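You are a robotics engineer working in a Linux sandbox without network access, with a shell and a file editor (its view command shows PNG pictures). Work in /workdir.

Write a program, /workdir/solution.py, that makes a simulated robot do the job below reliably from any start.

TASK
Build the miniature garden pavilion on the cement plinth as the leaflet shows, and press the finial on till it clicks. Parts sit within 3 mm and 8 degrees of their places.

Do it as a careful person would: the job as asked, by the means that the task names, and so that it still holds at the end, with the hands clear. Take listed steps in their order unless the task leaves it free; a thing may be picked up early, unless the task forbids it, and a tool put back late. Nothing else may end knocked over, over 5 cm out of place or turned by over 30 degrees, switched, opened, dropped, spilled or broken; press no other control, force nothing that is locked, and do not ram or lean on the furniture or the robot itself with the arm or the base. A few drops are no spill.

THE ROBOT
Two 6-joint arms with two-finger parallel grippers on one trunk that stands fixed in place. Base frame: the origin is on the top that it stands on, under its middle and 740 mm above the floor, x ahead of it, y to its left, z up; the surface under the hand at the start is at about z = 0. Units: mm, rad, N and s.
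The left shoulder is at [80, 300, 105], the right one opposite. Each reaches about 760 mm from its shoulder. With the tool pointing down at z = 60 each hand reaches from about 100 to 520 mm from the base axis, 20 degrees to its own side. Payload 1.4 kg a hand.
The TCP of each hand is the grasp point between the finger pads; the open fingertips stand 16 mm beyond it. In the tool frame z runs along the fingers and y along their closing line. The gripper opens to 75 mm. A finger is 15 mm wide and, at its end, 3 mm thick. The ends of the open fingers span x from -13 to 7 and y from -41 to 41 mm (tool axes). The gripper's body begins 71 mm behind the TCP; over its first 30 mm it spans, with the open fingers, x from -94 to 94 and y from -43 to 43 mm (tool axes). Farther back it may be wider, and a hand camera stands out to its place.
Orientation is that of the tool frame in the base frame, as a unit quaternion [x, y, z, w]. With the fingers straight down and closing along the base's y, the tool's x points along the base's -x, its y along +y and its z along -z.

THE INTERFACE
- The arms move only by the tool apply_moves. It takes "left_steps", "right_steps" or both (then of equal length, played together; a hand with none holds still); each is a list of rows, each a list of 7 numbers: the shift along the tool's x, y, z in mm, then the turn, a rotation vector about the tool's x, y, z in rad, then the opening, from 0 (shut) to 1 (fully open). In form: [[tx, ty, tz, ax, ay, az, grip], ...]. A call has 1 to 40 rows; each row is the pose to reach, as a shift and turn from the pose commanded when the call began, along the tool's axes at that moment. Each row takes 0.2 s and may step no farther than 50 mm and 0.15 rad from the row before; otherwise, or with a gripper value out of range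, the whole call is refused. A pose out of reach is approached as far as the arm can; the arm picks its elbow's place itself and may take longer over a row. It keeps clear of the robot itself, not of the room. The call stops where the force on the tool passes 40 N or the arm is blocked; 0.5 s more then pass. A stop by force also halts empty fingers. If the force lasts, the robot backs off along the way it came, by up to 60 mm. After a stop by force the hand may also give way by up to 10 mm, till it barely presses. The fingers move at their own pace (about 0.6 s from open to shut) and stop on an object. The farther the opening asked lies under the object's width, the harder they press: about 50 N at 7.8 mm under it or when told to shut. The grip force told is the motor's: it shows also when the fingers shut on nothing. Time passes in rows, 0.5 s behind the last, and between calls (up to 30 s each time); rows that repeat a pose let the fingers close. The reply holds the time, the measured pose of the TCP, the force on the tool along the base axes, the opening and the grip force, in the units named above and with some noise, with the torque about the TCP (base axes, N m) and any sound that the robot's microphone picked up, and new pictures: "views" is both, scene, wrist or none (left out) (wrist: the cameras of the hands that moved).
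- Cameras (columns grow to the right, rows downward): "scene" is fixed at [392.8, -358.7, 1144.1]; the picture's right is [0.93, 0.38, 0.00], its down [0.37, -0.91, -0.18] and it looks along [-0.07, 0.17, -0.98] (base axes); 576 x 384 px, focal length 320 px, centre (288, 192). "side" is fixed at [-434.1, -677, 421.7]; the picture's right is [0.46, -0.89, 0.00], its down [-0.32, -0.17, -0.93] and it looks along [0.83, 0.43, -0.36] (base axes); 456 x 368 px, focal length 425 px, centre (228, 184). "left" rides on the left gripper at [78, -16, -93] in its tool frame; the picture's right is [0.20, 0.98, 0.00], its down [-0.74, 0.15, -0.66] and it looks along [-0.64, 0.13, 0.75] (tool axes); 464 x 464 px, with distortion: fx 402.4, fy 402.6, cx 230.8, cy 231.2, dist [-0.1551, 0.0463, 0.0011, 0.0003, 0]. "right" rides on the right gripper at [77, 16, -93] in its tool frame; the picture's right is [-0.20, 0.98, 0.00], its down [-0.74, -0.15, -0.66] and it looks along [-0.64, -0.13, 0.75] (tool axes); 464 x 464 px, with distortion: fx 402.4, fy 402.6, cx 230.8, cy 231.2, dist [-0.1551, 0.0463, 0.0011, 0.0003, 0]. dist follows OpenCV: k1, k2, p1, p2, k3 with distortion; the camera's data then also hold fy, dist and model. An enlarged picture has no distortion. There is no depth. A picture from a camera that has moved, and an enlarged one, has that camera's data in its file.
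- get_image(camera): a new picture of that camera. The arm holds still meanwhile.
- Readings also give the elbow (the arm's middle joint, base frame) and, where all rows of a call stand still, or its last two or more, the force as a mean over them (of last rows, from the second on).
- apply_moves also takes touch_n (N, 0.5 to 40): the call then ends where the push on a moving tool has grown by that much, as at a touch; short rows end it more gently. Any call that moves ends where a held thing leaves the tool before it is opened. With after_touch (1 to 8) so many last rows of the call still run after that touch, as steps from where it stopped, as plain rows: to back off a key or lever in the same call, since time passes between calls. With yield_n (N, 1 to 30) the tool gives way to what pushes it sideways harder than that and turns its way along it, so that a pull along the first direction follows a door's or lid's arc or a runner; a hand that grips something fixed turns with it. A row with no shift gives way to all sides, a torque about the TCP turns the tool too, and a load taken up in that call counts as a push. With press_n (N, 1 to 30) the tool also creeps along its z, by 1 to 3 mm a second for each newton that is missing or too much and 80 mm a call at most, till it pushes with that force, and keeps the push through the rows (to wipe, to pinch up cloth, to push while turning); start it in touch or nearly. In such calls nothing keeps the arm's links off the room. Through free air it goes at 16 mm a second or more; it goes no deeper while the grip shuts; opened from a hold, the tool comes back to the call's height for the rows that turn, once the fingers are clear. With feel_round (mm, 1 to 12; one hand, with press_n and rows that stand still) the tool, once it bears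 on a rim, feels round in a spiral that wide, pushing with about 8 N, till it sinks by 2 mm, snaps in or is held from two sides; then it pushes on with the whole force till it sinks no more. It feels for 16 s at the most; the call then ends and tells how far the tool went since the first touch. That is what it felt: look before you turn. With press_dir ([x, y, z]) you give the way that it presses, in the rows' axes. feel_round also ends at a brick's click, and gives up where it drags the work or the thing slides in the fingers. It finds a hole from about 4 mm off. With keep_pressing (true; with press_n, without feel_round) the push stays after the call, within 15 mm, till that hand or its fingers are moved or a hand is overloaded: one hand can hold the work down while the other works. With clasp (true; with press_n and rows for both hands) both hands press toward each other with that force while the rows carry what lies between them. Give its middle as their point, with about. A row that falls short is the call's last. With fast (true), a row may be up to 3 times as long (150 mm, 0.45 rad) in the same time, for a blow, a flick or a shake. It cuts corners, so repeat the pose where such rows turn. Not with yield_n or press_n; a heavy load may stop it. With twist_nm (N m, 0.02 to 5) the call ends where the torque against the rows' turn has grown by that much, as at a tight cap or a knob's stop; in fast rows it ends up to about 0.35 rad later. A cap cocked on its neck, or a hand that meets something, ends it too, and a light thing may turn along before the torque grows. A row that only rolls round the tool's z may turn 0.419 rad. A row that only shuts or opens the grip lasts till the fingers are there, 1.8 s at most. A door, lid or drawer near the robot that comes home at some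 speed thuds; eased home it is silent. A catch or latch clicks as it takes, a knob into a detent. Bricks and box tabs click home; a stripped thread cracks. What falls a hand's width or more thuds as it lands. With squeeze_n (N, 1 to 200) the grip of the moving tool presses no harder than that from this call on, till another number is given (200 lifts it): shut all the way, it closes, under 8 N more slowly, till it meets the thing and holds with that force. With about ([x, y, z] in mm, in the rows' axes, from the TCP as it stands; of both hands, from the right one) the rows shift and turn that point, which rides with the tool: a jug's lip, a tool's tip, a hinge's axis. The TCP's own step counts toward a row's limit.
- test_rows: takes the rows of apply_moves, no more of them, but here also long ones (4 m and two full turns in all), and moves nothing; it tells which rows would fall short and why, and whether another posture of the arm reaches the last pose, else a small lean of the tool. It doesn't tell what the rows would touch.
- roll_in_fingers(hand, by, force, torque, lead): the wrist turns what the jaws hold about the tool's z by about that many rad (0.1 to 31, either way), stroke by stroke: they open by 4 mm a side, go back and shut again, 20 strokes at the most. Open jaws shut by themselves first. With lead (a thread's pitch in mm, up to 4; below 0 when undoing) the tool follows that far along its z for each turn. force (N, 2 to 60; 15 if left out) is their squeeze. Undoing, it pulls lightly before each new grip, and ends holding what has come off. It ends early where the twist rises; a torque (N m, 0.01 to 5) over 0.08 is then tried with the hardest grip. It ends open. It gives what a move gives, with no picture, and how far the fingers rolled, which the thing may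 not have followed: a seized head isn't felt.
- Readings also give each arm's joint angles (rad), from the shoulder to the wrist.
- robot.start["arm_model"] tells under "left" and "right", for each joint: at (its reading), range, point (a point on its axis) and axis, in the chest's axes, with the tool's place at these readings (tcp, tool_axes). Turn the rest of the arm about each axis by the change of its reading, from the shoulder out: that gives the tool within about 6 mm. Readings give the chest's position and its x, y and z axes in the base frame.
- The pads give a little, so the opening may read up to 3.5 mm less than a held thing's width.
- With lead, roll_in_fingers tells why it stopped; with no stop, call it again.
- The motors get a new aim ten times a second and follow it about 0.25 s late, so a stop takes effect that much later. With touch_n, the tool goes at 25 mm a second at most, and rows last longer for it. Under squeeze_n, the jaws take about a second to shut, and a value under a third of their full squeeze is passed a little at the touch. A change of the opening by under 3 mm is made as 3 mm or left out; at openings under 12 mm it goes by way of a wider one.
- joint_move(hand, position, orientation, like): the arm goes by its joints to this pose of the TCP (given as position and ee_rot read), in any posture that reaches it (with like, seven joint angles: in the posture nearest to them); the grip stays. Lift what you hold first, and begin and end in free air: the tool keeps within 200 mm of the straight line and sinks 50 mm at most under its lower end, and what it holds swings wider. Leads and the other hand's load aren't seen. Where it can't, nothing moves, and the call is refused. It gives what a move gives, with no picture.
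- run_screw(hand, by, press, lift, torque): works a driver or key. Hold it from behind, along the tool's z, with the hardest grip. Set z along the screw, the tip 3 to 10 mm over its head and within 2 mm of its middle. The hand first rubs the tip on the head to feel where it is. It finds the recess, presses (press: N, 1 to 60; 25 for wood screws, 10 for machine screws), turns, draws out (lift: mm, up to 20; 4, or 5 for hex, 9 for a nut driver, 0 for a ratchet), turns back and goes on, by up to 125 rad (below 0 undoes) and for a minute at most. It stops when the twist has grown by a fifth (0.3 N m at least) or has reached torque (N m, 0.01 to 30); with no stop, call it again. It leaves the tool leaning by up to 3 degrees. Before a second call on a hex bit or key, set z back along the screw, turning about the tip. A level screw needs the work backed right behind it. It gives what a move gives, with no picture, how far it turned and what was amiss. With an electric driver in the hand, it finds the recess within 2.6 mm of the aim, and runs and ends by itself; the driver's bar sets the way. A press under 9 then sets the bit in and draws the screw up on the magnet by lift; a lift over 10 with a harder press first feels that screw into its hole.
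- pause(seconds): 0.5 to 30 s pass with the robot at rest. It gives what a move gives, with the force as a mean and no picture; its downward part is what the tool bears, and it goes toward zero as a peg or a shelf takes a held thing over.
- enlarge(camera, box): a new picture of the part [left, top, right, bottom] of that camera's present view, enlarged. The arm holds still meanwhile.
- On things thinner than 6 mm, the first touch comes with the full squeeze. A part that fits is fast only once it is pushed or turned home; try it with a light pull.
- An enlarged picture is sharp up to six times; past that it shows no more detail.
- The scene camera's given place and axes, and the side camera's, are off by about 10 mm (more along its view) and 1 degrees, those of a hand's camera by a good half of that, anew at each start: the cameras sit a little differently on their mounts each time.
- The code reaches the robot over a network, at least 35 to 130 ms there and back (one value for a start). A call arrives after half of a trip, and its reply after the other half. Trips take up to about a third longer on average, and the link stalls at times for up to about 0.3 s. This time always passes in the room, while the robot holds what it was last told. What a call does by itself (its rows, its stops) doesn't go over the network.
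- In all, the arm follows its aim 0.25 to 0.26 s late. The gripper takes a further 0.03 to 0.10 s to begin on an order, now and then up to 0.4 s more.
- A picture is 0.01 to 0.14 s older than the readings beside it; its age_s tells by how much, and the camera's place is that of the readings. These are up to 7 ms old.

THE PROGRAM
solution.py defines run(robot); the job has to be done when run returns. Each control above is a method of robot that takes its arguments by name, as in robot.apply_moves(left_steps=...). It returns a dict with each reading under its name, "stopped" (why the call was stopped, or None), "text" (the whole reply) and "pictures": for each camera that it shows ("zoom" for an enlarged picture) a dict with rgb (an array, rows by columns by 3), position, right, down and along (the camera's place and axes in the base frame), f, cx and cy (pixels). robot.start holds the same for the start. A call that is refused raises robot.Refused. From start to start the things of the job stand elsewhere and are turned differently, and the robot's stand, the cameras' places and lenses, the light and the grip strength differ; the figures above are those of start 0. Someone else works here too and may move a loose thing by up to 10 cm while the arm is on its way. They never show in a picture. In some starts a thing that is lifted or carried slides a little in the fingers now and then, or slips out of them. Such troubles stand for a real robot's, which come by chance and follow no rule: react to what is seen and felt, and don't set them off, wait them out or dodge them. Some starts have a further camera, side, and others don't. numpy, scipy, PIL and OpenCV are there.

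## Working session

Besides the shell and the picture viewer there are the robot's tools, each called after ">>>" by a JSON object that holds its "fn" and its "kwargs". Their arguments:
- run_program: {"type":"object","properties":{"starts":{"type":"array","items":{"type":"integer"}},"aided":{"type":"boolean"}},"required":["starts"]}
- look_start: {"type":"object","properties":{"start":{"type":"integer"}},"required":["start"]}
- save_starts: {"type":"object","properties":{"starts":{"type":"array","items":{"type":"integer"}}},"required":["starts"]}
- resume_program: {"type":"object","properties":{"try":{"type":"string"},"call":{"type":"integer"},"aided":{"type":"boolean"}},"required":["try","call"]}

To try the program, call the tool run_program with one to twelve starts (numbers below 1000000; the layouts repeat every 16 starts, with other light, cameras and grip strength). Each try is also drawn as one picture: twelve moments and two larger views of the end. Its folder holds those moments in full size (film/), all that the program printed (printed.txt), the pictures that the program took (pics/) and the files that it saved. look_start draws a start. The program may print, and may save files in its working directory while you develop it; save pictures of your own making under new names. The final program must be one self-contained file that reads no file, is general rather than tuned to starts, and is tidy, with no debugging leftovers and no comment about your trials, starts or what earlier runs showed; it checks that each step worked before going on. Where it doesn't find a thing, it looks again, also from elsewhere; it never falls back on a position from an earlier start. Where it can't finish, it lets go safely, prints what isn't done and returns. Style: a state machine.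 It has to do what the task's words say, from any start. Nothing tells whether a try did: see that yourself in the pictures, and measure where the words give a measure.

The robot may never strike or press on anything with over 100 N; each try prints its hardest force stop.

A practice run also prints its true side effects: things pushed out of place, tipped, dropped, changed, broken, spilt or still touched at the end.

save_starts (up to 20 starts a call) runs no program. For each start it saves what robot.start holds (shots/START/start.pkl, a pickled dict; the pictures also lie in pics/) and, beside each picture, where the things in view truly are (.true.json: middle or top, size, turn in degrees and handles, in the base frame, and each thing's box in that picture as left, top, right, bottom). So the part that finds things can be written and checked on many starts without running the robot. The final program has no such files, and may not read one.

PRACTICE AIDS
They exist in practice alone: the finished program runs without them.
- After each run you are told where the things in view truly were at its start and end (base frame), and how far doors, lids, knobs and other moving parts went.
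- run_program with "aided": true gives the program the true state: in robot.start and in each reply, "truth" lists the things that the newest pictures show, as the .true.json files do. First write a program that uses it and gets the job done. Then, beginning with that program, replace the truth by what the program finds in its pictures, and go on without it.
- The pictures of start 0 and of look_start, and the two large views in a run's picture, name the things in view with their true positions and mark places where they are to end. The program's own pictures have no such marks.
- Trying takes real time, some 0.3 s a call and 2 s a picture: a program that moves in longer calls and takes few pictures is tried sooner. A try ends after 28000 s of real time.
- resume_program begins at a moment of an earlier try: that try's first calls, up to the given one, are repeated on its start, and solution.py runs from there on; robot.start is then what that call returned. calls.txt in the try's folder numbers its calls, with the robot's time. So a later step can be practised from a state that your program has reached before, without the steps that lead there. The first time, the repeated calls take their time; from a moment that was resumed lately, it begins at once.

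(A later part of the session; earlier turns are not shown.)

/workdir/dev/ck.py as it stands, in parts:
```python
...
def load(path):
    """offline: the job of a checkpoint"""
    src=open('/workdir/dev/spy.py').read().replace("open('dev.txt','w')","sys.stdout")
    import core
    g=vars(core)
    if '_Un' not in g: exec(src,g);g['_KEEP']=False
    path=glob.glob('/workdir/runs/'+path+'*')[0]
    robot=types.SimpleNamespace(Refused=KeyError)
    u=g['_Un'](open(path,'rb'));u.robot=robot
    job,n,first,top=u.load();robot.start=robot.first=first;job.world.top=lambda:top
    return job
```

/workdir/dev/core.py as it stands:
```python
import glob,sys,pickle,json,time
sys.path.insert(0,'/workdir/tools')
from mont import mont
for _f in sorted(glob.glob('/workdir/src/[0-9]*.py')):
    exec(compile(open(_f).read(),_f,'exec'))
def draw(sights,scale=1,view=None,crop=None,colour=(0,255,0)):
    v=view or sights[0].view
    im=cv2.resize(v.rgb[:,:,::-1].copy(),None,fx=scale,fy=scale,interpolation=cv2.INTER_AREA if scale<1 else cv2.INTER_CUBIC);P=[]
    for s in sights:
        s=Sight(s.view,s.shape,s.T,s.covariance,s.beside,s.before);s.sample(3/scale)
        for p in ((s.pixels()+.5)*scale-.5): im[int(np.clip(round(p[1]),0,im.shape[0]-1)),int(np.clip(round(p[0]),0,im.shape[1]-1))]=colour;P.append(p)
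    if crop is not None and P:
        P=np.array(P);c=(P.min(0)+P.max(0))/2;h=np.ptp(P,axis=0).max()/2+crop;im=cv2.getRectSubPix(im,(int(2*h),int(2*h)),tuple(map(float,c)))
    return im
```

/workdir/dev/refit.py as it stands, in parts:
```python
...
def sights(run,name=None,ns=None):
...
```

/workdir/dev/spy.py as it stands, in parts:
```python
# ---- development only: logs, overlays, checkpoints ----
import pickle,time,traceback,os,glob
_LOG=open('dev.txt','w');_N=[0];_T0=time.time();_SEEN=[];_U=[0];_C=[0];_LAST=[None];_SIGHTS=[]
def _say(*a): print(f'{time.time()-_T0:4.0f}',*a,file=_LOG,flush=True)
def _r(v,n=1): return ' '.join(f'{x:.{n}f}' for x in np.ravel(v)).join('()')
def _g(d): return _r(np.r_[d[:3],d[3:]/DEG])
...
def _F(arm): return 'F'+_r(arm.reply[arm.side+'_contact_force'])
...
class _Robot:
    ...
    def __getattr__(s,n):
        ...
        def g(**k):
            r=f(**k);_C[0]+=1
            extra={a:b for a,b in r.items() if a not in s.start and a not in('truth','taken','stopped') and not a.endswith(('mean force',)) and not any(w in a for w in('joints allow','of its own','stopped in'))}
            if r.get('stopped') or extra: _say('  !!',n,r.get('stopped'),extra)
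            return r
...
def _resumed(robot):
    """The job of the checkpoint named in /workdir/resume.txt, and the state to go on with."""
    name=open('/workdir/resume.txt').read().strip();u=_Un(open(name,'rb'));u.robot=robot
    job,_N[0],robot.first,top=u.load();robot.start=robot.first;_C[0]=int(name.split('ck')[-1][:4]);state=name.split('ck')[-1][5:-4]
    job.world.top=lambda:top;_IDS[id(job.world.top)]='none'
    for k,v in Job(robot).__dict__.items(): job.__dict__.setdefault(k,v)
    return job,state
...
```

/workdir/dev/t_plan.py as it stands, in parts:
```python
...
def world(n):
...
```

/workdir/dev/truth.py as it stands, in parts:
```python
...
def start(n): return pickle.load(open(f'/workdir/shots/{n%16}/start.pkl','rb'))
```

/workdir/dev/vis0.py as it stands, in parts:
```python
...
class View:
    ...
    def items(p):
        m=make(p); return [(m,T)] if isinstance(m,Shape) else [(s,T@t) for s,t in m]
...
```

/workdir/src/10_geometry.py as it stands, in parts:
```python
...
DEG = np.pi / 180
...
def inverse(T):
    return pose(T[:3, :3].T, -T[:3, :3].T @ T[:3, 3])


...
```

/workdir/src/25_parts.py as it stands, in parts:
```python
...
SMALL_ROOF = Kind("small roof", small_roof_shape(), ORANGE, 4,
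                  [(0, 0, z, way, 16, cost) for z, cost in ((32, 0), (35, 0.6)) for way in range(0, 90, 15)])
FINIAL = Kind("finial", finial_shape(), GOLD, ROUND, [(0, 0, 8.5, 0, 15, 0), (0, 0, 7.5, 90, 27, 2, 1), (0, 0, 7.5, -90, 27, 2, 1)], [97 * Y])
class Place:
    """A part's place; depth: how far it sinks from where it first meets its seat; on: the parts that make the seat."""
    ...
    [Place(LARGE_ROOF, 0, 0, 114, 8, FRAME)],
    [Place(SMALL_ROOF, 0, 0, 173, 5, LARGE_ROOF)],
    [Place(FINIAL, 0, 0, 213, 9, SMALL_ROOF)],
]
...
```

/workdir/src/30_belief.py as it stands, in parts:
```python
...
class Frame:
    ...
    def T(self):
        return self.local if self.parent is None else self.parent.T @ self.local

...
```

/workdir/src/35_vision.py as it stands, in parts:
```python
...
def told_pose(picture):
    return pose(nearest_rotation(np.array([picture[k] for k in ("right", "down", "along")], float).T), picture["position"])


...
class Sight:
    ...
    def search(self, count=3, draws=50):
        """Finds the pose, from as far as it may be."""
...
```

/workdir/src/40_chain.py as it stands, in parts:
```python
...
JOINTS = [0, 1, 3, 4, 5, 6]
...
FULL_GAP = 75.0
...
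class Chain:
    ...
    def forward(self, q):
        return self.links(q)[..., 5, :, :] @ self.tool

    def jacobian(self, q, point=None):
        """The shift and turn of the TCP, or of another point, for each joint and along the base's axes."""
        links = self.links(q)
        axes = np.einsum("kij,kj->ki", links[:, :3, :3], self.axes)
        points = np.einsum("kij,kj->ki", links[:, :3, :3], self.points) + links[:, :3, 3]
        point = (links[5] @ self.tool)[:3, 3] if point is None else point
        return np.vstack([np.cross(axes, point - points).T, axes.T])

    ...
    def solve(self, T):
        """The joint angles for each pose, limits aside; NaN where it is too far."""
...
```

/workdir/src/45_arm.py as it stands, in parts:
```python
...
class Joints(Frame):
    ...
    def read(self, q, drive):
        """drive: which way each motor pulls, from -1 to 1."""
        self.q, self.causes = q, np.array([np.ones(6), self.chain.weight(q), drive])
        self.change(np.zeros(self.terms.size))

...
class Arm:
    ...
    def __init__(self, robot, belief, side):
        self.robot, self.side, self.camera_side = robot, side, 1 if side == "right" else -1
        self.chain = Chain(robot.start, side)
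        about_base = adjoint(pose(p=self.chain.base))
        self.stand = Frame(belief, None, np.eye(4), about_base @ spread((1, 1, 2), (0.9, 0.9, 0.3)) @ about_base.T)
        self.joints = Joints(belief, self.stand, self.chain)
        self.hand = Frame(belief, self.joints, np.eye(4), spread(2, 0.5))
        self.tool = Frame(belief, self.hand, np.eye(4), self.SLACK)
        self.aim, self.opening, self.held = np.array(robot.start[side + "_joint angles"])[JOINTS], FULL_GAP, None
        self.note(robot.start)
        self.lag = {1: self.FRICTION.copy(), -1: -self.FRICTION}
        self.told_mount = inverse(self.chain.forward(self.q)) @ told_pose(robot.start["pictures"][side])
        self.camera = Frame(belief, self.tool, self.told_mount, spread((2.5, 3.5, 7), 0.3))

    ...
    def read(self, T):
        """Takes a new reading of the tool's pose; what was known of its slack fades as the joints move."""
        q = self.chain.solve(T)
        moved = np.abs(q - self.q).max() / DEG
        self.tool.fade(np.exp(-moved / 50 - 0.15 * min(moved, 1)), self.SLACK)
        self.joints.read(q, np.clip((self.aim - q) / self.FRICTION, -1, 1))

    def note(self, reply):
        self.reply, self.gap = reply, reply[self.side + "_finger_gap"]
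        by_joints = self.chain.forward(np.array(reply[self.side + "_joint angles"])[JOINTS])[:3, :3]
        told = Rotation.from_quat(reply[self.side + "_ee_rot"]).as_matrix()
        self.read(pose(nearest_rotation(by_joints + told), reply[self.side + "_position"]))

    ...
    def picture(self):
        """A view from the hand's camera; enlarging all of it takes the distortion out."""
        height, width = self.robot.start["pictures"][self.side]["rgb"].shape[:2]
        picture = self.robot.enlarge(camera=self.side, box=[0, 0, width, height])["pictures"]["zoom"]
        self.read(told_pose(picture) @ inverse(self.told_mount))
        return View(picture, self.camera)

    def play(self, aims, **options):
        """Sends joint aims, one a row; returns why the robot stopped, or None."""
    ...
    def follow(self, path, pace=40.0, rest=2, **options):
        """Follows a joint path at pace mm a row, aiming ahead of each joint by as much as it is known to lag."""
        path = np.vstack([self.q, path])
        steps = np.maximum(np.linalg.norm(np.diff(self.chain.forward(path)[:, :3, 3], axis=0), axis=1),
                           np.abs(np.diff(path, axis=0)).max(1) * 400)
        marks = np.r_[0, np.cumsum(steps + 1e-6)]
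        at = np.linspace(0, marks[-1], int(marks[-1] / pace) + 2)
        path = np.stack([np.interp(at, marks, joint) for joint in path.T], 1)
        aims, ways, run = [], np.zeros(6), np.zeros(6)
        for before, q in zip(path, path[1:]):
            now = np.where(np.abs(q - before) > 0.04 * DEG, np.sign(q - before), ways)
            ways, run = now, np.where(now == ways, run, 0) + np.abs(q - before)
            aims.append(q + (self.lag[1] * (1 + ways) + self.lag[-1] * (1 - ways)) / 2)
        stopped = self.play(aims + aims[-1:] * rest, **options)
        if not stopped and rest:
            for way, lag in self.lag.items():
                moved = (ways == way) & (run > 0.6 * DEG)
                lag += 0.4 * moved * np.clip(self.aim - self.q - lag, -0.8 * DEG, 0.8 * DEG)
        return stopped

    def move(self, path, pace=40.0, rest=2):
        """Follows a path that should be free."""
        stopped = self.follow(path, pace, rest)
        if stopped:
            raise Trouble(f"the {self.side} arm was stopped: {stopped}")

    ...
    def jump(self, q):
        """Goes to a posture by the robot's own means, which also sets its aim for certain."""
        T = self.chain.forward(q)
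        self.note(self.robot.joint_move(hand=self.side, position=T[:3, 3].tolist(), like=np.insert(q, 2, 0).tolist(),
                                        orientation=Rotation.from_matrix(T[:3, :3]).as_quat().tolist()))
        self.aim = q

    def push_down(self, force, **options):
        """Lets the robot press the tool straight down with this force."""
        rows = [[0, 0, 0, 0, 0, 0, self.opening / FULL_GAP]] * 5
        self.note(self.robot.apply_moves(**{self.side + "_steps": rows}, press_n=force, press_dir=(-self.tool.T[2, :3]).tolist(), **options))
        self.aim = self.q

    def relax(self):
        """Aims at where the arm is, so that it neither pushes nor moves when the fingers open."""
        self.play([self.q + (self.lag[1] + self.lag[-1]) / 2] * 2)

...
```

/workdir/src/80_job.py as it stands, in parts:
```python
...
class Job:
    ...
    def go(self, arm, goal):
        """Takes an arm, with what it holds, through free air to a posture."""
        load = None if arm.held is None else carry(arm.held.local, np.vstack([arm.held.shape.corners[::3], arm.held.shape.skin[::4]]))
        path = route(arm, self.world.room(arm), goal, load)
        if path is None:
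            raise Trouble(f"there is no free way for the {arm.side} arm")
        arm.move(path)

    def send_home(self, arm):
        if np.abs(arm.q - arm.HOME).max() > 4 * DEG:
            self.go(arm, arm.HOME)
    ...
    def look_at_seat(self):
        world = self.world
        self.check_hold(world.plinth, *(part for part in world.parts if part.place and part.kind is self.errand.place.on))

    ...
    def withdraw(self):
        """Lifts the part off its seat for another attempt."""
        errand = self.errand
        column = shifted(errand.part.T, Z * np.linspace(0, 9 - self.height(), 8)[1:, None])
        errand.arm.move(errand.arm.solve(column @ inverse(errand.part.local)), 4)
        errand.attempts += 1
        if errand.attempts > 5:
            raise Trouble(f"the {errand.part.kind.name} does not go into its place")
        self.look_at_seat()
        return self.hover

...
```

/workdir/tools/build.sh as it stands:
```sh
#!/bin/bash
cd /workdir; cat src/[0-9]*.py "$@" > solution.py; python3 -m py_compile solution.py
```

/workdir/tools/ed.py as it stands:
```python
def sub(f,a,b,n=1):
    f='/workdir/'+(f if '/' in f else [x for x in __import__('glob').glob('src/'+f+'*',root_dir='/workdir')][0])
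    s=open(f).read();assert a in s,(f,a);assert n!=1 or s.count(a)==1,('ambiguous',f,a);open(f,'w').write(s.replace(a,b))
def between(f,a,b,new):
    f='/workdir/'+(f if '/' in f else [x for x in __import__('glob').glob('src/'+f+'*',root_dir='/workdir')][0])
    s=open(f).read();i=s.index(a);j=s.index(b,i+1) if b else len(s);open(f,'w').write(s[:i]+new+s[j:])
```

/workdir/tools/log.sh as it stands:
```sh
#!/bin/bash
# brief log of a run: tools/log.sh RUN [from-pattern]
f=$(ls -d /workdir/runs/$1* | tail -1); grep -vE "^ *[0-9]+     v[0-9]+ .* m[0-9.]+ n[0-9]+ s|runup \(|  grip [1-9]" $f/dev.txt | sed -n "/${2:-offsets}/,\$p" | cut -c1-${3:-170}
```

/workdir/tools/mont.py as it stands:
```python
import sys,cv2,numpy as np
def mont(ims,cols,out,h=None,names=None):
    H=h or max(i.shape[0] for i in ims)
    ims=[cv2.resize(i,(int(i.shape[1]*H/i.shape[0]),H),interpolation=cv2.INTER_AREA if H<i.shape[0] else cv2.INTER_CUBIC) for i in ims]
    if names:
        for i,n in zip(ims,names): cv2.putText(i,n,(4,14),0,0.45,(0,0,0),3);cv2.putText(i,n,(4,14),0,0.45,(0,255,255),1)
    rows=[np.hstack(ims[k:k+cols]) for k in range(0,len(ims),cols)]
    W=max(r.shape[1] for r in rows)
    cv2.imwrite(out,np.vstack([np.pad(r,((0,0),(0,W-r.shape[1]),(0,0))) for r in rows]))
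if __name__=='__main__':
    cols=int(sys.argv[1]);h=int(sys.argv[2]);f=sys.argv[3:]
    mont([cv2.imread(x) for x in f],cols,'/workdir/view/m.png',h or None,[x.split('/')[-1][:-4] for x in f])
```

```bash
cd /workdir; sed -i 's/runup \\(|/runup \\(|picture moved|\\[(bring|pick|check|choose)\\]|/' tools/log.sh; sed -i 's/| cut -c1/| sed "s|  *| |g" | cut -c1/' tools/log.sh; tools/log.sh 023_start18 errand | grep -v "grip 0\|checked" | cut -c1-130; tail -42 runs/023_start18/dev.txt | grep -v moved | head -30
```

```text
 41 errand step block left tilt 30 hold (0.0 7.0 15.5) cost 12.0 drop 0 place (0.0 -87.2 7.0)
 44 find step block True (110.0 -119.2 10.0) yaw -173 lean 0
 48 around (0.7 0.8 -0.1 0.1 0.0 0.1) runups 2
 60 hover ->dip call=79 (-0.1 0.1 3.3 0.1 -0.2 0.1) F(0.0 1.0 -0.1) runups 2 miss 0.7
 63 dip ->sink call=82 (-0.3 -1.4 -5.9 -0.0 0.5 -0.1) F(-0.6 2.4 1.7) 
 65 sink ->release call=84 (-0.2 -0.4 -6.1 0.0 0.4 -0.1) F(-0.2 -2.9 2.2) 
 69 [calibrate] t=128 call=88
 87 offsets (-0.55 0.43 -0.00 1.85 0.21 -3.25 0.00 0.04 0.05 0.59 0.43 0.40 -0.12 -0.06 -0.00 -0.17 -0.07 -0.13) stand (1.5 -1.5 0
 87 errand drum stool right tilt 30 hold (0.0 0.0 16.0) cost 6.9 drop 4 place (-29.0 -14.0 18.0)
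 98 around (-1.6 -0.9 -1.2 -0.9 -0.2 -0.7) runups 3
 110 hover ->dip call=135 (0.2 -0.6 3.1 0.3 -0.3 -0.0) F(0.9 -0.3 1.7) runups 2 miss 0.7
 112 dip ->sink call=137 (0.8 -0.0 -5.7 0.0 0.8 0.1) F(-0.3 -0.6 1.8) 
 114 sink ->release call=139 (1.2 0.0 -8.5 -0.0 0.2 0.2) F(-0.3 0.1 6.2) 
 118 errand drum stool right tilt 0 hold (0.0 0.0 16.0) cost 6.9 drop 4 place (29.0 -14.0 18.0)
 125 around (0.8 -0.6 0.7 -0.1 0.1 0.4) runups 2
 138 hover ->dip call=170 (1.7 -0.5 4.8 0.0 -0.8 -0.2) F(0.6 1.1 1.7) runups 2 miss 0.6
 140 dip ->sink call=172 (-0.2 0.1 -6.2 0.0 1.0 0.1) F(0.7 -0.2 1.2) 
 141 sink ->release call=174 (0.5 0.1 -9.7 -0.1 0.5 0.2) F(3.5 0.2 5.7) 
 145 errand miniature table right tilt 10 hold (0.0 0.0 30.0) cost 6.4 drop 0 place (0.0 4.0 18.0)
 151 around (0.0 -0.1 -0.3 -0.2 -0.0 -0.3) runups 1
 162 hover ->dip call=202 (0.9 -0.1 3.7 -0.2 -0.6 -0.3) F(-0.7 -1.3 0.7) runups 2 miss 0.1
 163 dip ->sink call=204 (0.0 -0.4 -5.2 -0.0 0.6 0.2) F(0.3 0.0 0.4) 
 165 sink ->release call=206 (0.1 -0.1 -12.0 -0.2 0.3 0.3) F(2.5 0.5 6.0) 
 169 errand grooved post right tilt 20 hold (0.0 0.0 76.0) cost 7.7 drop 0 place (-50.0 50.0 18.0)
 174 around (-1.1 -0.3 -0.1 -0.2 0.2 0.3) runups 0
 191 hover ->dip call=234 (0.5 0.4 4.5 0.6 -0.7 -0.2) F(0.1 0.1 0.6) runups 3 miss 0.2
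 193 dip ->sink call=236 (0.9 -0.5 -5.6 -0.4 0.1 0.1) F(-0.4 -0.2 2.1) 
 195 sink ->release call=238 (0.9 0.0 -12.9 -0.2 -0.0 0.1) F(3.4 1.9 3.0) 
 199 errand grooved post right tilt 20 hold (0.0 0.0 76.0) cost 7.6 drop 0 place (50.0 -50.0 18.0)
 205 around (-0.5 -1.0 -0.1 0.1 -0.0 0.6) runups 1
 219 hover ->dip call=269 (0.7 0.9 4.0 0.2 -0.7 0.1) F(1.0 0.1 1.2) runups 3 miss 0.6
 221 dip ->sink call=271 (0.7 -0.0 -5.7 -0.5 0.8 0.1) F(1.4 0.4 0.9) 
 223 sink ->release call=273 (1.0 -0.2 -12.8 -0.1 -0.0 0.1) F(1.7 0.9 3.0) 
 226 errand grooved post right tilt 20 hold (0.0 0.0 76.0) cost 7.6 drop 0 place (50.0 50.0 18.0)
 234 around (-1.1 0.0 0.0 -0.1 0.2 0.2) runups 2
 246 hover ->dip call=304 (0.5 -0.2 3.1 0.0 -0.5 0.1) F(-1.1 -0.1 1.4) runups 2 miss 0.4
 248 dip ->sink call=306 (0.8 -0.3 -4.4 -0.3 0.3 0.1) F(-0.8 -0.2 0.5) 
 250 sink ->release call=308 (1.0 -0.3 -12.9 -0.3 0.2 0.1) F(3.7 -0.1 1.6) 
 253 errand grooved post right tilt 30 hold (0.0 0.0 76.0) cost 7.8 drop 0 place (-50.0 -50.0 18.0)
 261 around (-0.1 0.1 1.1 -0.2 0.2 0.0) runups 3
 273 hover ->dip call=342 (0.0 -0.1 3.0 0.1 -0.4 0.2) F(0.8 0.3 1.6) runups 2 miss 0.8
 275 dip ->sink call=344 (1.0 0.0 -4.3 -0.6 0.2 0.2) F(1.5 0.5 1.1) 
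 278 sink ->release call=346 (1.1 0.4 -12.7 -0.3 -0.3 0.0) F(0.3 0.7 4.1) 
 283 errand lattice screen right tilt 40 hold (26.0 0.0 58.0) cost 7.9 drop 0 place (0.0 50.0 30.0)
 292 around (0.8 -0.6 0.9 -0.1 0.2 0.1) runups 2
 320 hover ->dip call=389 (1.0 -0.4 4.2 -0.3 -0.2 -0.2) F(-0.1 -0.5 1.2) runups 6 miss 1.2
 322 dip ->sink call=391 (0.9 -0.2 -5.3 0.8 0.2 0.3) F(0.0 0.2 0.9) 
 332 sink ->release call=394 (1.4 0.8 -80.9 0.3 0.1 0.8) F(-0.5 -0.5 4.8) 
 342 errand low railing right tilt 20 hold (0.0 0.0 25.0) cost 6.2 drop 0 place (-50.0 0.0 30.0)
 353 around (-1.0 -0.6 0.0 -0.1 0.2 -0.0) runups 2
 375 hover ->dip call=430 (-0.0 0.6 4.0 0.5 -0.7 0.1) F(-0.5 0.5 0.7) runups 3 miss 0.7
 379 dip ->sink call=432 (-0.2 0.7 -5.3 -0.4 0.6 0.1) F(-0.1 0.1 1.5) 
 391 sink ->release call=435 (-0.2 0.2 -80.0 0.1 -0.0 0.0) F(0.7 0.9 4.7) 
 396 errand low railing right tilt 20 hold (0.0 0.0 25.0) cost 6.2 drop 0 place (50.0 0.0 30.0)
 408 around (-0.1 0.3 0.5 -0.1 0.3 0.3) runups 3
 426 hover ->dip call=469 (-0.7 0.1 2.7 0.2 -0.3 -0.0) F(1.1 -0.7 1.7) runups 2 miss 0.7
 429 dip ->seek call=472 (0.2 0.5 -1.0 -0.1 -0.0 0.8) F(-2.1 -1.6 6.7) 
 452 !! apply_moves None {'the right tool went since the first touch': [0.1, -1.1, -1.5]}
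 453 seek ->sink call=474 (1.4 -0.6 -80.8 -1.0 -0.4 1.2) F(2.6 0.6 7.3) 
 456 sink ->release call=476 (1.4 -0.5 -80.2 -0.4 -1.1 0.8) F(3.3 0.1 7.6) 
 461 errand beam frame right tilt 30 hold (0.0 50.5 8.0) cost 8.9 drop 0 place (0.0 0.0 110.0)
 469 around (-0.7 1.4 -0.5 -0.1 -0.7 0.4) runups 1
 506 hover ->dip call=519 (-1.0 -0.4 1.5 0.2 0.1 0.2) F(0.5 -0.6 0.4) runups 7 miss 1.2
 508 dip ->sink call=521 (-0.2 0.0 -5.2 -0.6 0.5 -0.1) F(0.0 -0.1 1.3) 
 512 sink ->release call=523 (1.1 0.4 -9.3 -0.0 -0.2 -0.0) F(2.3 1.7 4.4) 
 515 errand large roof right tilt 30 hold (0.0 0.0 50.0) cost 7.4 drop 0 place (0.0 0.0 114.0)
 536 [recover] t=864 call=557
 536 [finish] t=864 call=557
 538 END 558 calls 1 troubles
 511     v192 grooved post m0.93 n51 s0 (-0.1 -0.0 0.0 -0.0 -0.7 0.1)
 511     v192 grooved post m0.88 n83 s5 (-0.5 -0.1 0.1 0.3 -0.1 0.0)
 512     v192 beam frame m0.78 n289 s0 (-0.0 0.0 0.0 -0.0 -0.0 -0.0)
 512   sink ->release call=523 (1.1 0.4 -9.3 -0.0 -0.2 -0.0) F(2.3 1.7 4.4) 
 513   grip 28 27.9
 514 [check] t=824 call=526
 515     v193 plinth m0.64 n33 s2 (0.9 0.3 0.1 0.0 -0.0 -0.3)
 515     v193 beam frame m0.78 n318 s0 (0.1 -0.1 -0.2 -0.1 -0.0 -0.5)
 515   checked (0.3 0.2 0.9 0.0 -0.1 0.4) at (376.9 -192.5 116.9)
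 515 [choose] t=824 call=527
 515   errand large roof right tilt 30 hold (0.0 0.0 50.0) cost 7.4 drop 0 place (0.0 0.0 114.0)
 515 [pick] t=824 call=527
 516   grip 52 51.9
 518     v194 large roof m0.85 n195 s5 (0.1 0.6 1.2 -0.1 0.0 0.3)
 519     v195 large roof m0.81 n195 s3 (-0.4 -0.5 -0.1 0.0 0.1 -0.0)
 521     v196 large roof m0.82 n178 s6 (-0.2 -0.7 -0.4 0.0 0.1 -0.1)
 522      runup (-0.27 -0.29 1.49 -1.26 2.14 -0.95) (-2.5 -8.9 -5.0)
 523     v197 large roof m0.82 n186 s6 (-0.3 -0.9 0.1 -0.1 0.1 -0.0)
 524      runup (-0.07 -0.03 0.80 -0.73 2.31 -0.94) (-1.8 -7.7 -4.1)
 525     v198 large roof m0.84 n188 s1 (-0.2 -0.0 0.0 -0.0 0.1 -0.0)
 526      runup (-0.07 -0.10 0.61 -1.11 2.23 -1.04) (0.6 -8.2 -1.8)
 526     v199 large roof m0.83 n190 s4 (-0.2 -0.7 0.4 -0.0 0.1 -0.0)
 527      runup (-0.07 -0.35 0.57 -0.65 2.28 -0.81) (-0.9 -7.8 0.0)
 528     v200 large roof m0.86 n192 s1 (-0.2 -0.2 0.0 -0.0 0.1 -0.0)
 529      runup (-0.17 -0.42 1.80 -0.16 1.98 -0.95) (-7.5 -6.0 -6.7)
 530     v201 large roof m0.80 n178 s2 (-0.2 -0.3 -0.4 0.0 0.1 -0.0)
 532      runup (-0.07 -0.40 1.62 -0.23 2.15 -0.90) (-6.4 -5.8 -5.9)
 532     v202 large roof m0.85 n179 s0 (0.0 0.0 0.2 -0.0 0.1 -0.0)
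 534      runup (-0.07 -0.15 0.81 -0.66 2.39 -0.95) (-2.0 -7.9 -3.1)
 534     v203 large roof m0.83 n188 s1 (-0.1 -0.3 0.3 -0.0 0.1 -0.0)
```

```bash
cd /workdir; python3 tools/mont.py 3 420 runs/023_start18/v195.jpg runs/023_start18/v197.jpg runs/023_start18/v203.jpg; cd dev; cat > t1.py <<'E'
from core import *
D=pickle.load(open('/workdir/runs/023_start18/sights.pkl','rb'));n=0
for d in D:
    if d['arm'] and d['n']!=n and (d['n']>192 or 166<d['n']<180): n=d['n'];a=d['arm'];print(n,(a['q']/DEG).round(0),((a['aim']-a['q'])/DEG).round(1),a['F'])
E
python3 t1.py
```

```text
167 [ 57.  37.  74.  50.  79. -26.] [ 0.3  0.7  1.4 -1.2  0.6 -0.8] [0.3, -1.1, 1.6]
168 [ 57.  30.  71.  53.  79. -26.] [-0.  -2.  -0.1  0.1 -0.1 -0.2] [0.0, -0.2, -2.4]
169 [12. -8. 95. 62. 95. 20.] [-0.4 -0.8  0.8  0.5  0.8  0.5] [2.1, 1.1, 1.2]
170 [12. -2. 96. 62. 96. 20.] [-0.3  1.1  0.3 -0.6  0.7  0.3] [-0.1, -0.2, 0.6]
171 [12.  1. 98. 60. 96. 20.] [ 0.4  1.1  0.6 -0.7  0.7 -0.7] [0.1, -0.9, 1.8]
172 [12.  1. 98. 60. 96. 20.] [ 0.3  0.9  0.8 -0.9  0.6 -0.8] [1.1, -0.7, 1.7]
173 [13.  2. 98. 59. 96. 20.] [ 0.3  2.4  0.7 -0.4  0.6 -0.6] [-2.1, -1.6, 6.7]
174 [ 13.   3. 115.  41.  97.  20.] [-0.   0.1  0.  -0.1  0.  -0.2] [2.6, 0.6, 7.3]
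175 [ 12.   2. 116.  40.  96.  21.] [-0.4 -0.   0.2 -0.  -1.2  0.8] [3.3, 0.1, 7.6]
176 [ 13.  -8. 100.  61.  97.  21.] [-0.1 -2.  -2.  -0.6 -0.  -0.1] [0.2, 0.6, -2.1]
177 [ 48.  39.  70.  38.  73. -22.] [-0.7  0.8 -3.9  0.2  0.4 -2.4] [-3.8, -3.6, -1.2]
178 [ 48.  42.  70.  38.  73. -23.] [-0.8  1.  -3.7  1.4  1.9 -1.6] [-2.8, -2.1, -0.3]
179 [ 47.  44.  70.  38.  73. -23.] [-1.   2.  -0.9 -0.   1.9 -1.8] [-0.8, 1.0, 10.1]
193 [ 31.  -4.  99.  51. 107.  36.] [-0.  -2.  -1.9 -0.5  0.6 -0.4] [-0.1, 0.6, -1.2]
194 [-17.  41.  57.  48.  76. -25.] [ 0.   1.2 -4.9  0.3 -1.5  0.1] [-5.3, 2.4, -1.6]
195 [-16.  43.  57.  50.  76. -25.] [ 0.2  1.8 -5.2  1.8 -1.7  1. ] [-3.7, 0.9, -0.8]
196 [-16.  46.  57.  49.  76. -25.] [ 0.1 -0.6 -2.6 -0.3 -1.7  1.3] [4.5, -1.2, 1.8]
197 [-16.  46.  56.  49.  77. -25.] [ 0.4  1.6 -4.1  0.  -0.4  0.2] [-4.0, 1.2, 0.7]
198 [-16.  47.  56.  49.  78. -25.] [ 0.3  1.6 -4.3  0.2 -0.6  0.1] [-1.2, -0.1, 1.8]
199 [-16.  47.  55.  49.  78. -26.] [ 0.4  1.4 -3.8  0.4 -0.4  0.3] [-2.4, 1.3, 0.4]
200 [-16.  46.  55.  50.  78. -25.] [ 0.3  1.8 -4.1  0.5 -0.5  0. ] [0.6, 0.4, 1.4]
201 [-16.  46.  57.  50.  77. -25.] [ 0.5  2.  -4.   0.2 -0.2  0.1] [-1.4, -0.2, 3.0]
202 [-16.  46.  57.  50.  78. -25.] [ 0.3  2.  -5.1  0.8 -0.4  0. ] [-7.2, 1.2, 0.6]
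203 [-16.  47.  56.  50.  78. -25.] [ 0.3  1.9 -4.6  0.6 -0.6  0.1] [-2.2, 0.1, 0.0]
```

View /workdir/view/m.png

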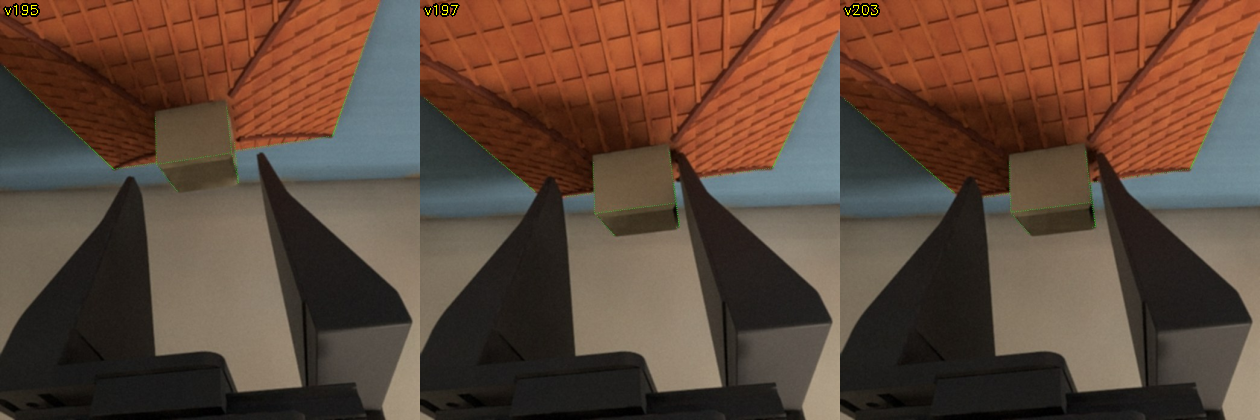

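```bash
cd /workdir; PYTHONPATH=tools python3 - <<'E'
from ed import *
sub('45','''np.array(robot.start[side + "_joint angles"])[JOINTS], FULL_GAP, None
''','''np.array(robot.start[side + "_joint angles"])[JOINTS], FULL_GAP, None
        self.skew, self.adrift = np.zeros(3), False
''')
sub('45','''reply[self.side + "_position"]))''','''reply[self.side + "_position"] + self.skew))''')
sub('45','''        """A view from the hand's camera; enlarging all of it takes the distortion out."""''','''        """A view from the hand's camera; enlarging all of it takes the distortion out.
        The camera's place tells the tool's pose best, and skew keeps the other readings in line with it."""''')
sub('45','''        self.read(told_pose(picture) @ inverse(self.told_mount))
''','''        T = told_pose(picture) @ inverse(self.told_mount)
        self.skew = self.skew + 0.5 * np.clip((T - self.chain.forward(self.q))[:3, 3], -1, 1)
        self.read(T)
''')
sub('45','''        if not stopped and rest:
            for way, lag in self.lag.items():
                moved = (ways == way) & (run > 0.6 * DEG)
                lag += 0.4 * moved * np.clip(self.aim - self.q - lag, -0.8 * DEG, 0.8 * DEG)
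''','''        if rest and not stopped and not self.adrift:
            for way, lag in self.lag.items():
                moved = (ways == way) & (run > 0.6 * DEG)
                lag += 0.4 * moved * np.clip(self.aim - self.q - lag, -0.8 * DEG, 0.8 * DEG)
''')
sub('45','''        self.aim = q

''','''        self.aim, self.adrift = q, False

    def anchor(self):
        """In free air: sets the robot's aim anew if it may have come apart from the one that is kept here."""
        if self.adrift or (np.abs(self.aim - self.q) > self.FRICTION + 2.2 * DEG).any():
            self.jump(self.q)
            self.lag = {1: self.FRICTION.copy(), -1: -self.FRICTION}

''')
sub('45','''**options))
        self.aim = self.q
''','''**options))
        self.aim, self.adrift = self.q, True
''')
sub('80','''        arm.move(path)

''','''        arm.move(path)
        arm.anchor()

''')
sub('80','''        errand.attempts += 1
''','''        errand.arm.anchor()
        errand.attempts += 1
''')
sub('25','Place(SMALL_ROOF, 0, 0, 173, 5,','Place(SMALL_ROOF, 0, 0, 171.5, 6.5,')
sub('25','Place(FINIAL, 0, 0, 213, 9,','Place(FINIAL, 0, 0, 211.5, 9,')
sub('dev/spy.py',"            if r.get('stopped') or extra:","            if re.search('sound|click|thud|hear',r.get('text','')): _say('  SOUND',[l for l in r['text'].split('\\n') if re.search('sound|click|thud|hear',l)])\n            if r.get('stopped') or extra:")
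sub('dev/spy.py',"import pickle,","import re,pickle,")
sub('dev/spy.py',"    for k,v in Job(robot).__dict__.items(): job.__dict__.setdefault(k,v)","    new=Job(robot)\n    for a,b in [(job,new),(job.world,new.world),*zip(job.world.arms,new.world.arms)]:\n        for k,v in b.__dict__.items(): a.__dict__.setdefault(k,v)")
E
cat > dev/p23.py <<'E'
def _probe(job):
    e=job.errand;arm=e.arm;part=e.part
    s=job.bring
    while s!=job.release: s=s()
    arm.relax();q0=arm.q;T0=part.T
    J=arm.chain.jacobian(q0+arm.joints.offsets,part.T[:3,3]+Z*8)
    push=-J[2]/arm.STIFFNESS;_say('push deg/N',_r(push/DEG,3),_r(q0/DEG));base=arm.aim;corr=np.zeros(6)
    for F in range(3,37,3):
        st=arm.play([base+F*push+corr]*3)
        d=J@(arm.q-q0)
        _say(F,'moved',_g(d),_F(arm),_r(arm.reply[arm.side+'_ft_torque'],2),'corr',_r(corr/DEG),st)
        if F%9==0: job.look_at_seat()
        if 'click' in arm.reply['text'] or st: _say(arm.reply['text']);break
        d[2]=0;corr-=0.7*np.linalg.solve(J,d)
    job.look_at_seat()
    arm.play(np.linspace(arm.aim,base,8)[1:]);_say('back',_g(J@(arm.q-q0)),_F(arm))
    return job.release
E
ls runs/023_start19/ck* | tail -5; ls /workdir/runs/023_start19/ck*bring* | tail -1 > resume.txt; cat resume.txt; tools/build.sh dev/spy.py dev/p23.py
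```

```text
runs/023_start19/ck0652_bring.pkl
runs/023_start19/ck0672_check.pkl
runs/023_start19/ck0673_choose.pkl
runs/023_start19/ck0673_finish.pkl
runs/023_start19/ck0673_press.pkl
/workdir/runs/023_start19/ck0652_bring.pkl
```

>>> {"fn": "resume_program", "kwargs": {"try": "023_start19", "call": 652}}

```text
start 19: the program ran to its end; ended at 1136 s after 45 calls; force stops 0; side effects: none; picture: runs/024_start19/film.png
truly, at the start (base frame, mm): cement plinth middle [302.0, 85.0, 15.0], turned -88.0 degrees; step block middle [464.0, 14.0, 10.0], turned 109.0 degrees; miniature table middle [353.0, -84.0, 19.0], turned -114.0 degrees; grooved post middle [194.0, 448.0, 56.0], turned -92.0 degrees; grooved post middle [191.0, 388.0, 56.0], turned -92.0 degrees; grooved post middle [189.0, 328.0, 56.0], turned -92.0 degrees; grooved post middle [187.0, 268.0, 56.0], turned -92.0 degrees; low railing middle [242.0, 412.0, 22.0], turned -92.0 degrees; low railing middle [238.0, 302.0, 22.0], turned -92.0 degrees; lattice screen middle [282.0, 355.0, 41.0], turned -92.0 degrees; beam frame middle [391.0, 264.0, 6.0], turned -90.0 degrees; large roof middle [499.0, -172.0, 32.0], turned 31.0 degrees; small roof middle [393.0, -402.0, 25.0], turned 146.0 degrees; leaflet middle [597.0, 305.0, 133.0], turned -89.0 degrees; parts holder middle [235.0, 357.0, 9.0], turned -92.0 degrees
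truly, at the end (base frame, mm): cement plinth middle [302.0, 85.0, 15.0], turned -88.0 degrees; step block middle [230.0, 83.0, 17.0], turned -89.0 degrees; miniature table middle [320.0, 86.0, 37.0], turned -115.0 degrees; grooved post middle [369.0, 37.0, 68.0], turned -178.0 degrees; grooved post middle [269.0, 34.0, 68.0], turned -178.0 degrees; grooved post middle [366.0, 137.0, 68.0], turned -178.0 degrees; grooved post middle [266.0, 135.0, 68.0], turned 2.0 degrees; low railing middle [319.0, 36.0, 46.0], turned -178.0 degrees; low railing middle [316.0, 136.0, 46.0], turned -179.0 degrees; lattice screen middle [367.0, 87.0, 65.0], turned 91.0 degrees; beam frame middle [317.0, 86.0, 116.0], turned -88.0 degrees; large roof middle [317.0, 86.0, 146.0], turned 92.0 degrees; small roof middle [317.0, 86.0, 196.0], turned -88.0 degrees; finial middle [317.0, 86.0, 226.0], turned -152.0 degrees
The finial is in its place.
```

```bash
cd /workdir; grep -v "     v[0-9]" runs/024_start19/dev.txt | cut -c1-260; grep -E "v[0-9]+ (finial|small)" runs/024_start19/dev.txt | tail -14;  python3 tools/mont.py 3 460 $(ls runs/024_start19/v*.jpg | tail -6)
```

```text
 475 [bring] t=1073 call=652
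 479      picture moved (-0.5 0.4 -0.5 -0.0 -0.0 -0.0)
 484      runup (-0.17 0.07 -0.01 0.49 1.02 -0.27) (2.5 -4.2 -0.3)
 487      runup (0.03 -0.11 0.06 0.19 1.02 0.01) (1.2 -2.7 1.1)
 490      runup (-0.03 -0.11 -0.06 -0.32 0.60 -0.03) (1.6 -0.5 2.7)
 493      runup (0.10 -0.05 -0.15 0.19 0.34 -0.06) (-0.2 -0.6 1.3)
 494   hover ->dip call=668 (-1.3 -1.2 4.3 0.2 -0.5 -0.1) F(0.5 -0.1 0.7) runups 4 miss 0.7
 498   dip ->sink call=671 (1.0 -0.0 -7.4 -1.5 0.1 -0.4) F(0.1 -1.1 2.0) 
 502   sink ->release call=673 (1.0 0.5 -7.4 -0.1 -0.6 -0.3) F(0.0 3.6 3.0) 
 504 push deg/N (-0.000 0.295 0.257 0.500 -0.256 0.004) (67.3 11.2 83.5 40.1 130.1 31.9)
 505 3 moved (-0.3 0.4 -0.8 -0.1 0.0 0.1) F(0.0 1.5 2.7) (0.00 -0.04 0.02) corr (0.0 0.0 0.0 0.0 0.0 0.0) None
 506 6 moved (-0.1 0.3 -1.4 -0.3 0.0 0.1) F(0.5 0.4 5.3) (0.00 -0.04 -0.01) corr (-0.1 -0.1 0.1 -0.1 -0.0 0.0) None
 508 9 moved (-0.5 0.5 -1.9 -0.3 0.1 0.2) F(-0.2 0.9 7.5) (-0.04 -0.08 0.03) corr (-0.1 -0.2 0.3 -0.3 -0.0 0.1) None
 510 12 moved (-0.1 1.1 -2.7 -0.2 -0.1 0.1) F(-0.3 1.3 11.5) (-0.02 -0.05 0.00) corr (-0.1 -0.3 0.6 -0.6 0.0 0.3) None
 512 15 moved (-0.2 1.0 -3.5 -0.2 -0.1 -0.1) F(-0.9 -0.8 12.0) (0.03 -0.10 0.08) corr (-0.2 -0.5 0.8 -0.6 -0.0 0.4) None
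 513 18 moved (0.1 0.6 -4.6 0.0 -0.3 -0.1) F(-1.8 -1.4 15.2) (-0.01 -0.09 0.05) corr (-0.3 -0.8 1.2 -0.9 -0.3 0.3) None
 516 21 moved (-0.1 0.2 -5.3 -0.0 -0.2 -0.2) F(-1.7 -0.6 16.7) (0.02 -0.16 0.03) corr (-0.4 -0.8 1.1 -0.7 -0.5 0.3) None
 517 24 moved (-0.2 0.1 -10.4 -0.8 0.0 -0.2) F(-2.3 -1.1 19.8) (0.04 -0.16 0.03) corr (-0.5 -0.9 1.1 -0.7 -0.8 0.2) None
 519   SOUND ['heard: snap']
 519   !! apply_moves None {'heard': 'snap'}
 519 27 moved (-0.0 -0.1 -13.2 -0.7 -0.0 -0.1) F(-1.8 1.0 22.3) (-0.13 -0.15 -0.04) corr (-0.6 -1.3 1.8 -1.5 -1.1 0.2) None
 522 30 moved (-0.1 -0.6 -13.7 -0.8 -0.0 -0.2) F(-2.2 1.4 25.6) (-0.11 -0.17 0.00) corr (-0.7 -1.7 2.4 -2.1 -1.4 0.3) None
 524 33 moved (0.2 -0.3 -14.3 -0.6 -0.2 -0.0) F(-2.1 1.9 27.9) (-0.15 -0.22 -0.12) corr (-0.8 -2.0 3.0 -2.8 -1.7 0.3) None
 525 36 moved (0.0 -0.2 -14.9 -0.6 -0.3 -0.0) F(-2.8 1.4 30.8) (-0.18 -0.21 -0.06) corr (-0.8 -2.2 3.2 -3.1 -1.9 0.5) None
 531   SOUND ['heard: pop']
 531   !! apply_moves None {'heard': 'pop'}
 531 back (0.2 -2.7 0.8 0.6 -0.2 -0.5) F(-1.6 -3.7 -2.4)
 534   grip 26 25.5
 535 [check] t=1131 call=695
 535   checked (-1.3 5.3 -1.4 -0.4 0.4 -0.0) at (329.6 84.2 223.5)
 535 [choose] t=1131 call=696
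 535 [press] t=1131 call=696
 535 [finish] t=1131 call=696
 537 END 697 calls 0 troubles
 498     v246 finial m0.62 n30 s0 (-0.0 -0.0 -0.0 0.0 -0.0 -0.0)
 502     v247 small roof m0.53 n118 s2 (-0.1 0.3 -0.4 -0.1 -0.0 -0.1)
 502     v247 finial m0.67 n30 s0 (-0.0 -0.0 0.0 0.0 -0.0 -0.0)
 509     v248 small roof m0.61 n145 s7 (-0.2 0.4 -1.3 -5.7 -1.1 -2.8)
 509     v248 finial m0.69 n30 s0 (-0.0 -0.0 -0.0 0.0 -0.0 -0.0)
 514     v249 small roof False m0.54 n141 (0.93 0.89)
 514     v249 finial m0.74 n29 s0 (0.0 -0.0 0.0 0.0 -0.0 -0.0)
 519     v250 small roof False m0.37 n194 (0.95 0.33)
 520     v250 finial m0.70 n29 s0 (0.0 -0.0 -0.0 0.0 -0.0 -0.0)
 526     v251 small roof False m0.25 n192 (0.96 0.72)
 526     v251 finial m0.72 n29 s0 (-0.0 0.0 -0.0 0.0 -0.0 0.0)
 527     v252 small roof False m0.36 n193 (0.95 0.29)
 527     v252 finial m0.78 n29 s0 (0.0 0.0 -0.0 0.0 -0.0 0.0)
 535     v253 finial m0.52 n45 s1 (0.3 -0.4 0.8 0.6 0.2 -0.0)
```

View /workdir/view/m.png

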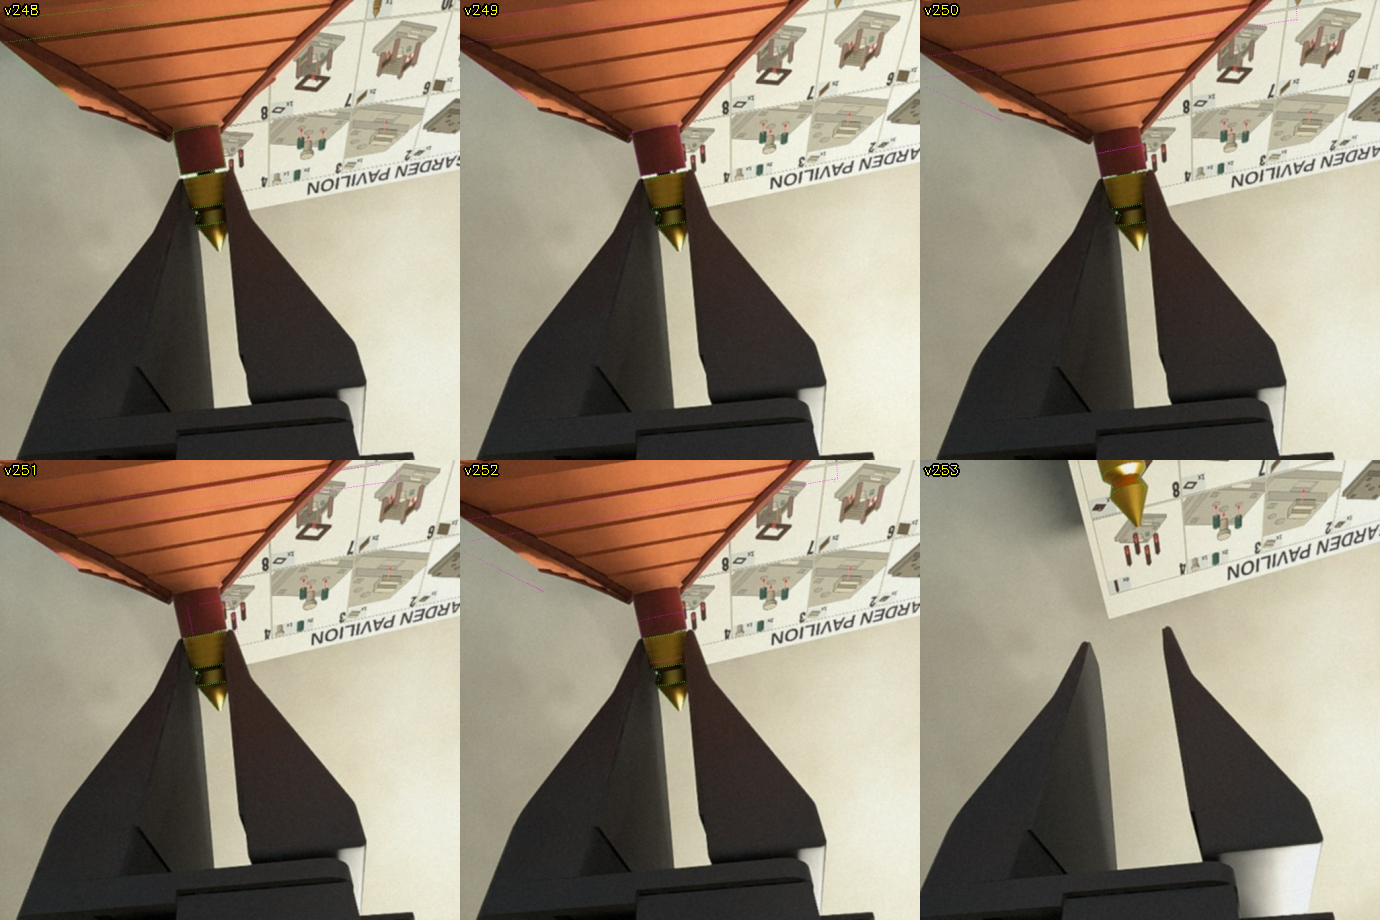

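```bash
cd /workdir
cat dev/t_plan.py dev/sv.py dev/truth.py dev/t_drag.py | cut -c1-260
```

```text
from sv import *
M=pickle.load(open('mosaics.pkl','rb'))
LEAF.update({0:(569,193,-107),1:(645,275,-91),2:(647,157,-89),4:(605,158,-89),5:(639,263,-91),6:(626,226,-88),7:(644,223,-90),8:(648,144,-91),9:(625,101,-91),10:(657,532,-89),11:(630,136,-90),13:(663,256,-88),15:(630,140,-89)})
def world(n):
    s=survey(n);w=World(FakeRobot(s['start'],M[n][0]));w.scene.reset(None,M[n][1],spread(1,.1));w.overview=View(M[n][0],w.scene)
    top=w.top();top[1,0]=745;w.top=lambda:top
    for a in w.arms: a.read(a.chain.forward(a.HOME))
    for k,T in layout(n):
        t=next(t for t in w.things if t.kind is k and not t.known);w.lay(t,T,1,1)
        if k in(POST,SCREEN,RAILING): t.reset(None,T,spread(1,1))
    for t in w.parts:
        if t.kind in(POST,SCREEN,RAILING): t.hang_on(w.rack);t.sunk=12
    return w
if __name__=='__main__':
  for n in map(int,sys.argv[1:]):
    t0=time.time();w=world(n);out=[]
    for step in LEAFLET_STEPS:
        todo=list(step)
        while todo:
            pl=hardest_first(w,todo);todo.remove(pl);parts=[p for p in w.parts if p.kind is pl.kind and p.known and not p.place]
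            if not parts: continue
            txt=pl.kind.name.split()[-1][:4]
            for k in range(3):
                e=plan(w,pl,parts,[])
                if e is None: txt+=':***';part=parts[0];break
                txt+=f':{e.arm.side[0]}{e.grasp.tilt}/{e.cost:.0f}'+(f'd{e.drop}' if e.drop else '');part=e.part
                if e.place: break
                w.lay(part,e.put,1,1)
            part.reset(w.plinth,pl.T,spread(1,1));part.place=pl;out.append(txt)
    print(n,' '.join(out),f'{time.time()-t0:.0f}s',flush=True)
from truth import *
def survey(n): return pickle.load(open(sorted(glob.glob(f'/workdir/runs/01[234]_start{n if n==0 else n+16}/survey.pkl'))[0],'rb'))
class FakeRobot:
    def __init__(s,start,m): s.start,s.m=start,m
    def enlarge(s,camera,box):
        m=s.m;k=576/(box[2]-box[0])/3;A=np.array([[k,0,-box[0]*3*k+.5*k-.5],[0,k,-box[1]*3*k+.5*k-.5]])
        return {'pictures':{'zoom':dict(m,rgb=cv2.warpAffine(m['rgb'],A,(576,384),flags=cv2.INTER_CUBIC),f=m['f']*k,cx=(m['cx']-box[0]*3)*k,cy=(m['cy']-box[1]*3)*k)}}
from core import *
NAMES={'cement plinth':PLINTH,'step block':STEP,'miniature table':TABLE,'drum stool':STOOL,'grooved post':POST,'low railing':RAILING,'lattice screen':SCREEN,'beam frame':FRAME,'large roof':LARGE_ROOF,'small roof':SMALL_ROOF,'finial':FINIAL,'parts holder':RACK,
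def true_pose(t):
    k=NAMES[t['name']];x,y,z=t['centre'];T=flat_pose(x,y,t['foot_top_z'][0],t['yaw']*DEG)
    if k is PLINTH: T=T@flat_pose(0,15)
    if k is FINIAL and t['tilt']>45: T=pose(spin(Z,t['yaw']*DEG)@spin(Y,t['tilt']*DEG),[x,y,6.5])@flat_pose(0,0,-13.5)
    return k,T
def layout(n):
    d={}
    for f in glob.glob(f'/workdir/shots/{n%16}/pics/*.true.json'):
        for x in json.load(open(f))['things']: d[(x['name'],tuple(x['centre']))]=x
    L=[true_pose(t) for t in d.values()]
    if not any(k is RACK for k,_ in L): L.append((RACK,[T for k,T in L if k is SCREEN][0]@flat_pose(0,-47,-6)))
    if n%16 in LEAF and not any(k is LEAFLET for k,_ in L): x,y,a=LEAF[n%16];L.append((LEAFLET,flat_pose(x,y,0,a*DEG)))
    return L
LEAF={3:(597,305,-89),14:(625,294,-93),12:(638,151,-86)}
def start(n): return pickle.load(open(f'/workdir/shots/{n%16}/start.pkl','rb'))
from t_plan import *
for n in map(int,sys.argv[1:]):
    w=world(n);P=w.plinth.T
    for step in LEAFLET_STEPS[:3]:
        for pl in step:
            c=[p for p in w.parts if p.kind is pl.kind and p.known and not p.place]
            if c: c[0].reset(w.plinth,pl.T,spread(1,1));c[0].place=pl
    panels=LEAFLET_STEPS[3]+LEAFLET_STEPS[4]
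    picks={(a,k):np.min([pick_costs(w,a,p)[0] for p in w.parts if p.kind is k],0) for a in w.arms for k in(SCREEN,RAILING)}
    base=min((a.chain.base for a in w.arms),key=lambda b:length(b-P[:3,3]));d=unit((base-P[:3,3])*[1,1,0])
    print('layout',n,length((base-P[:3,3])[:2]).__round__())
    for s in(0,20,40):
        row=[]
        for r in(-24,-12,0,12,24):
            w.plinth.reset(None,shifted(P@flat_pose(0,-15,0,r*DEG)@flat_pose(0,15),d*s),spread(1,1));cs=[]
            for pl in panels:
                pc={a:put_costs(w,a,pl,panels[:1] if pl is not panels[0] else ()) for a in w.arms}
                cs.append(min((picks[a,pl.kind]+pc[a][0]).min() for a in w.arms))
            row.append('/'.join(f'{c:.0f}' for c in cs))
        print('  ',s,row,flush=True)
```

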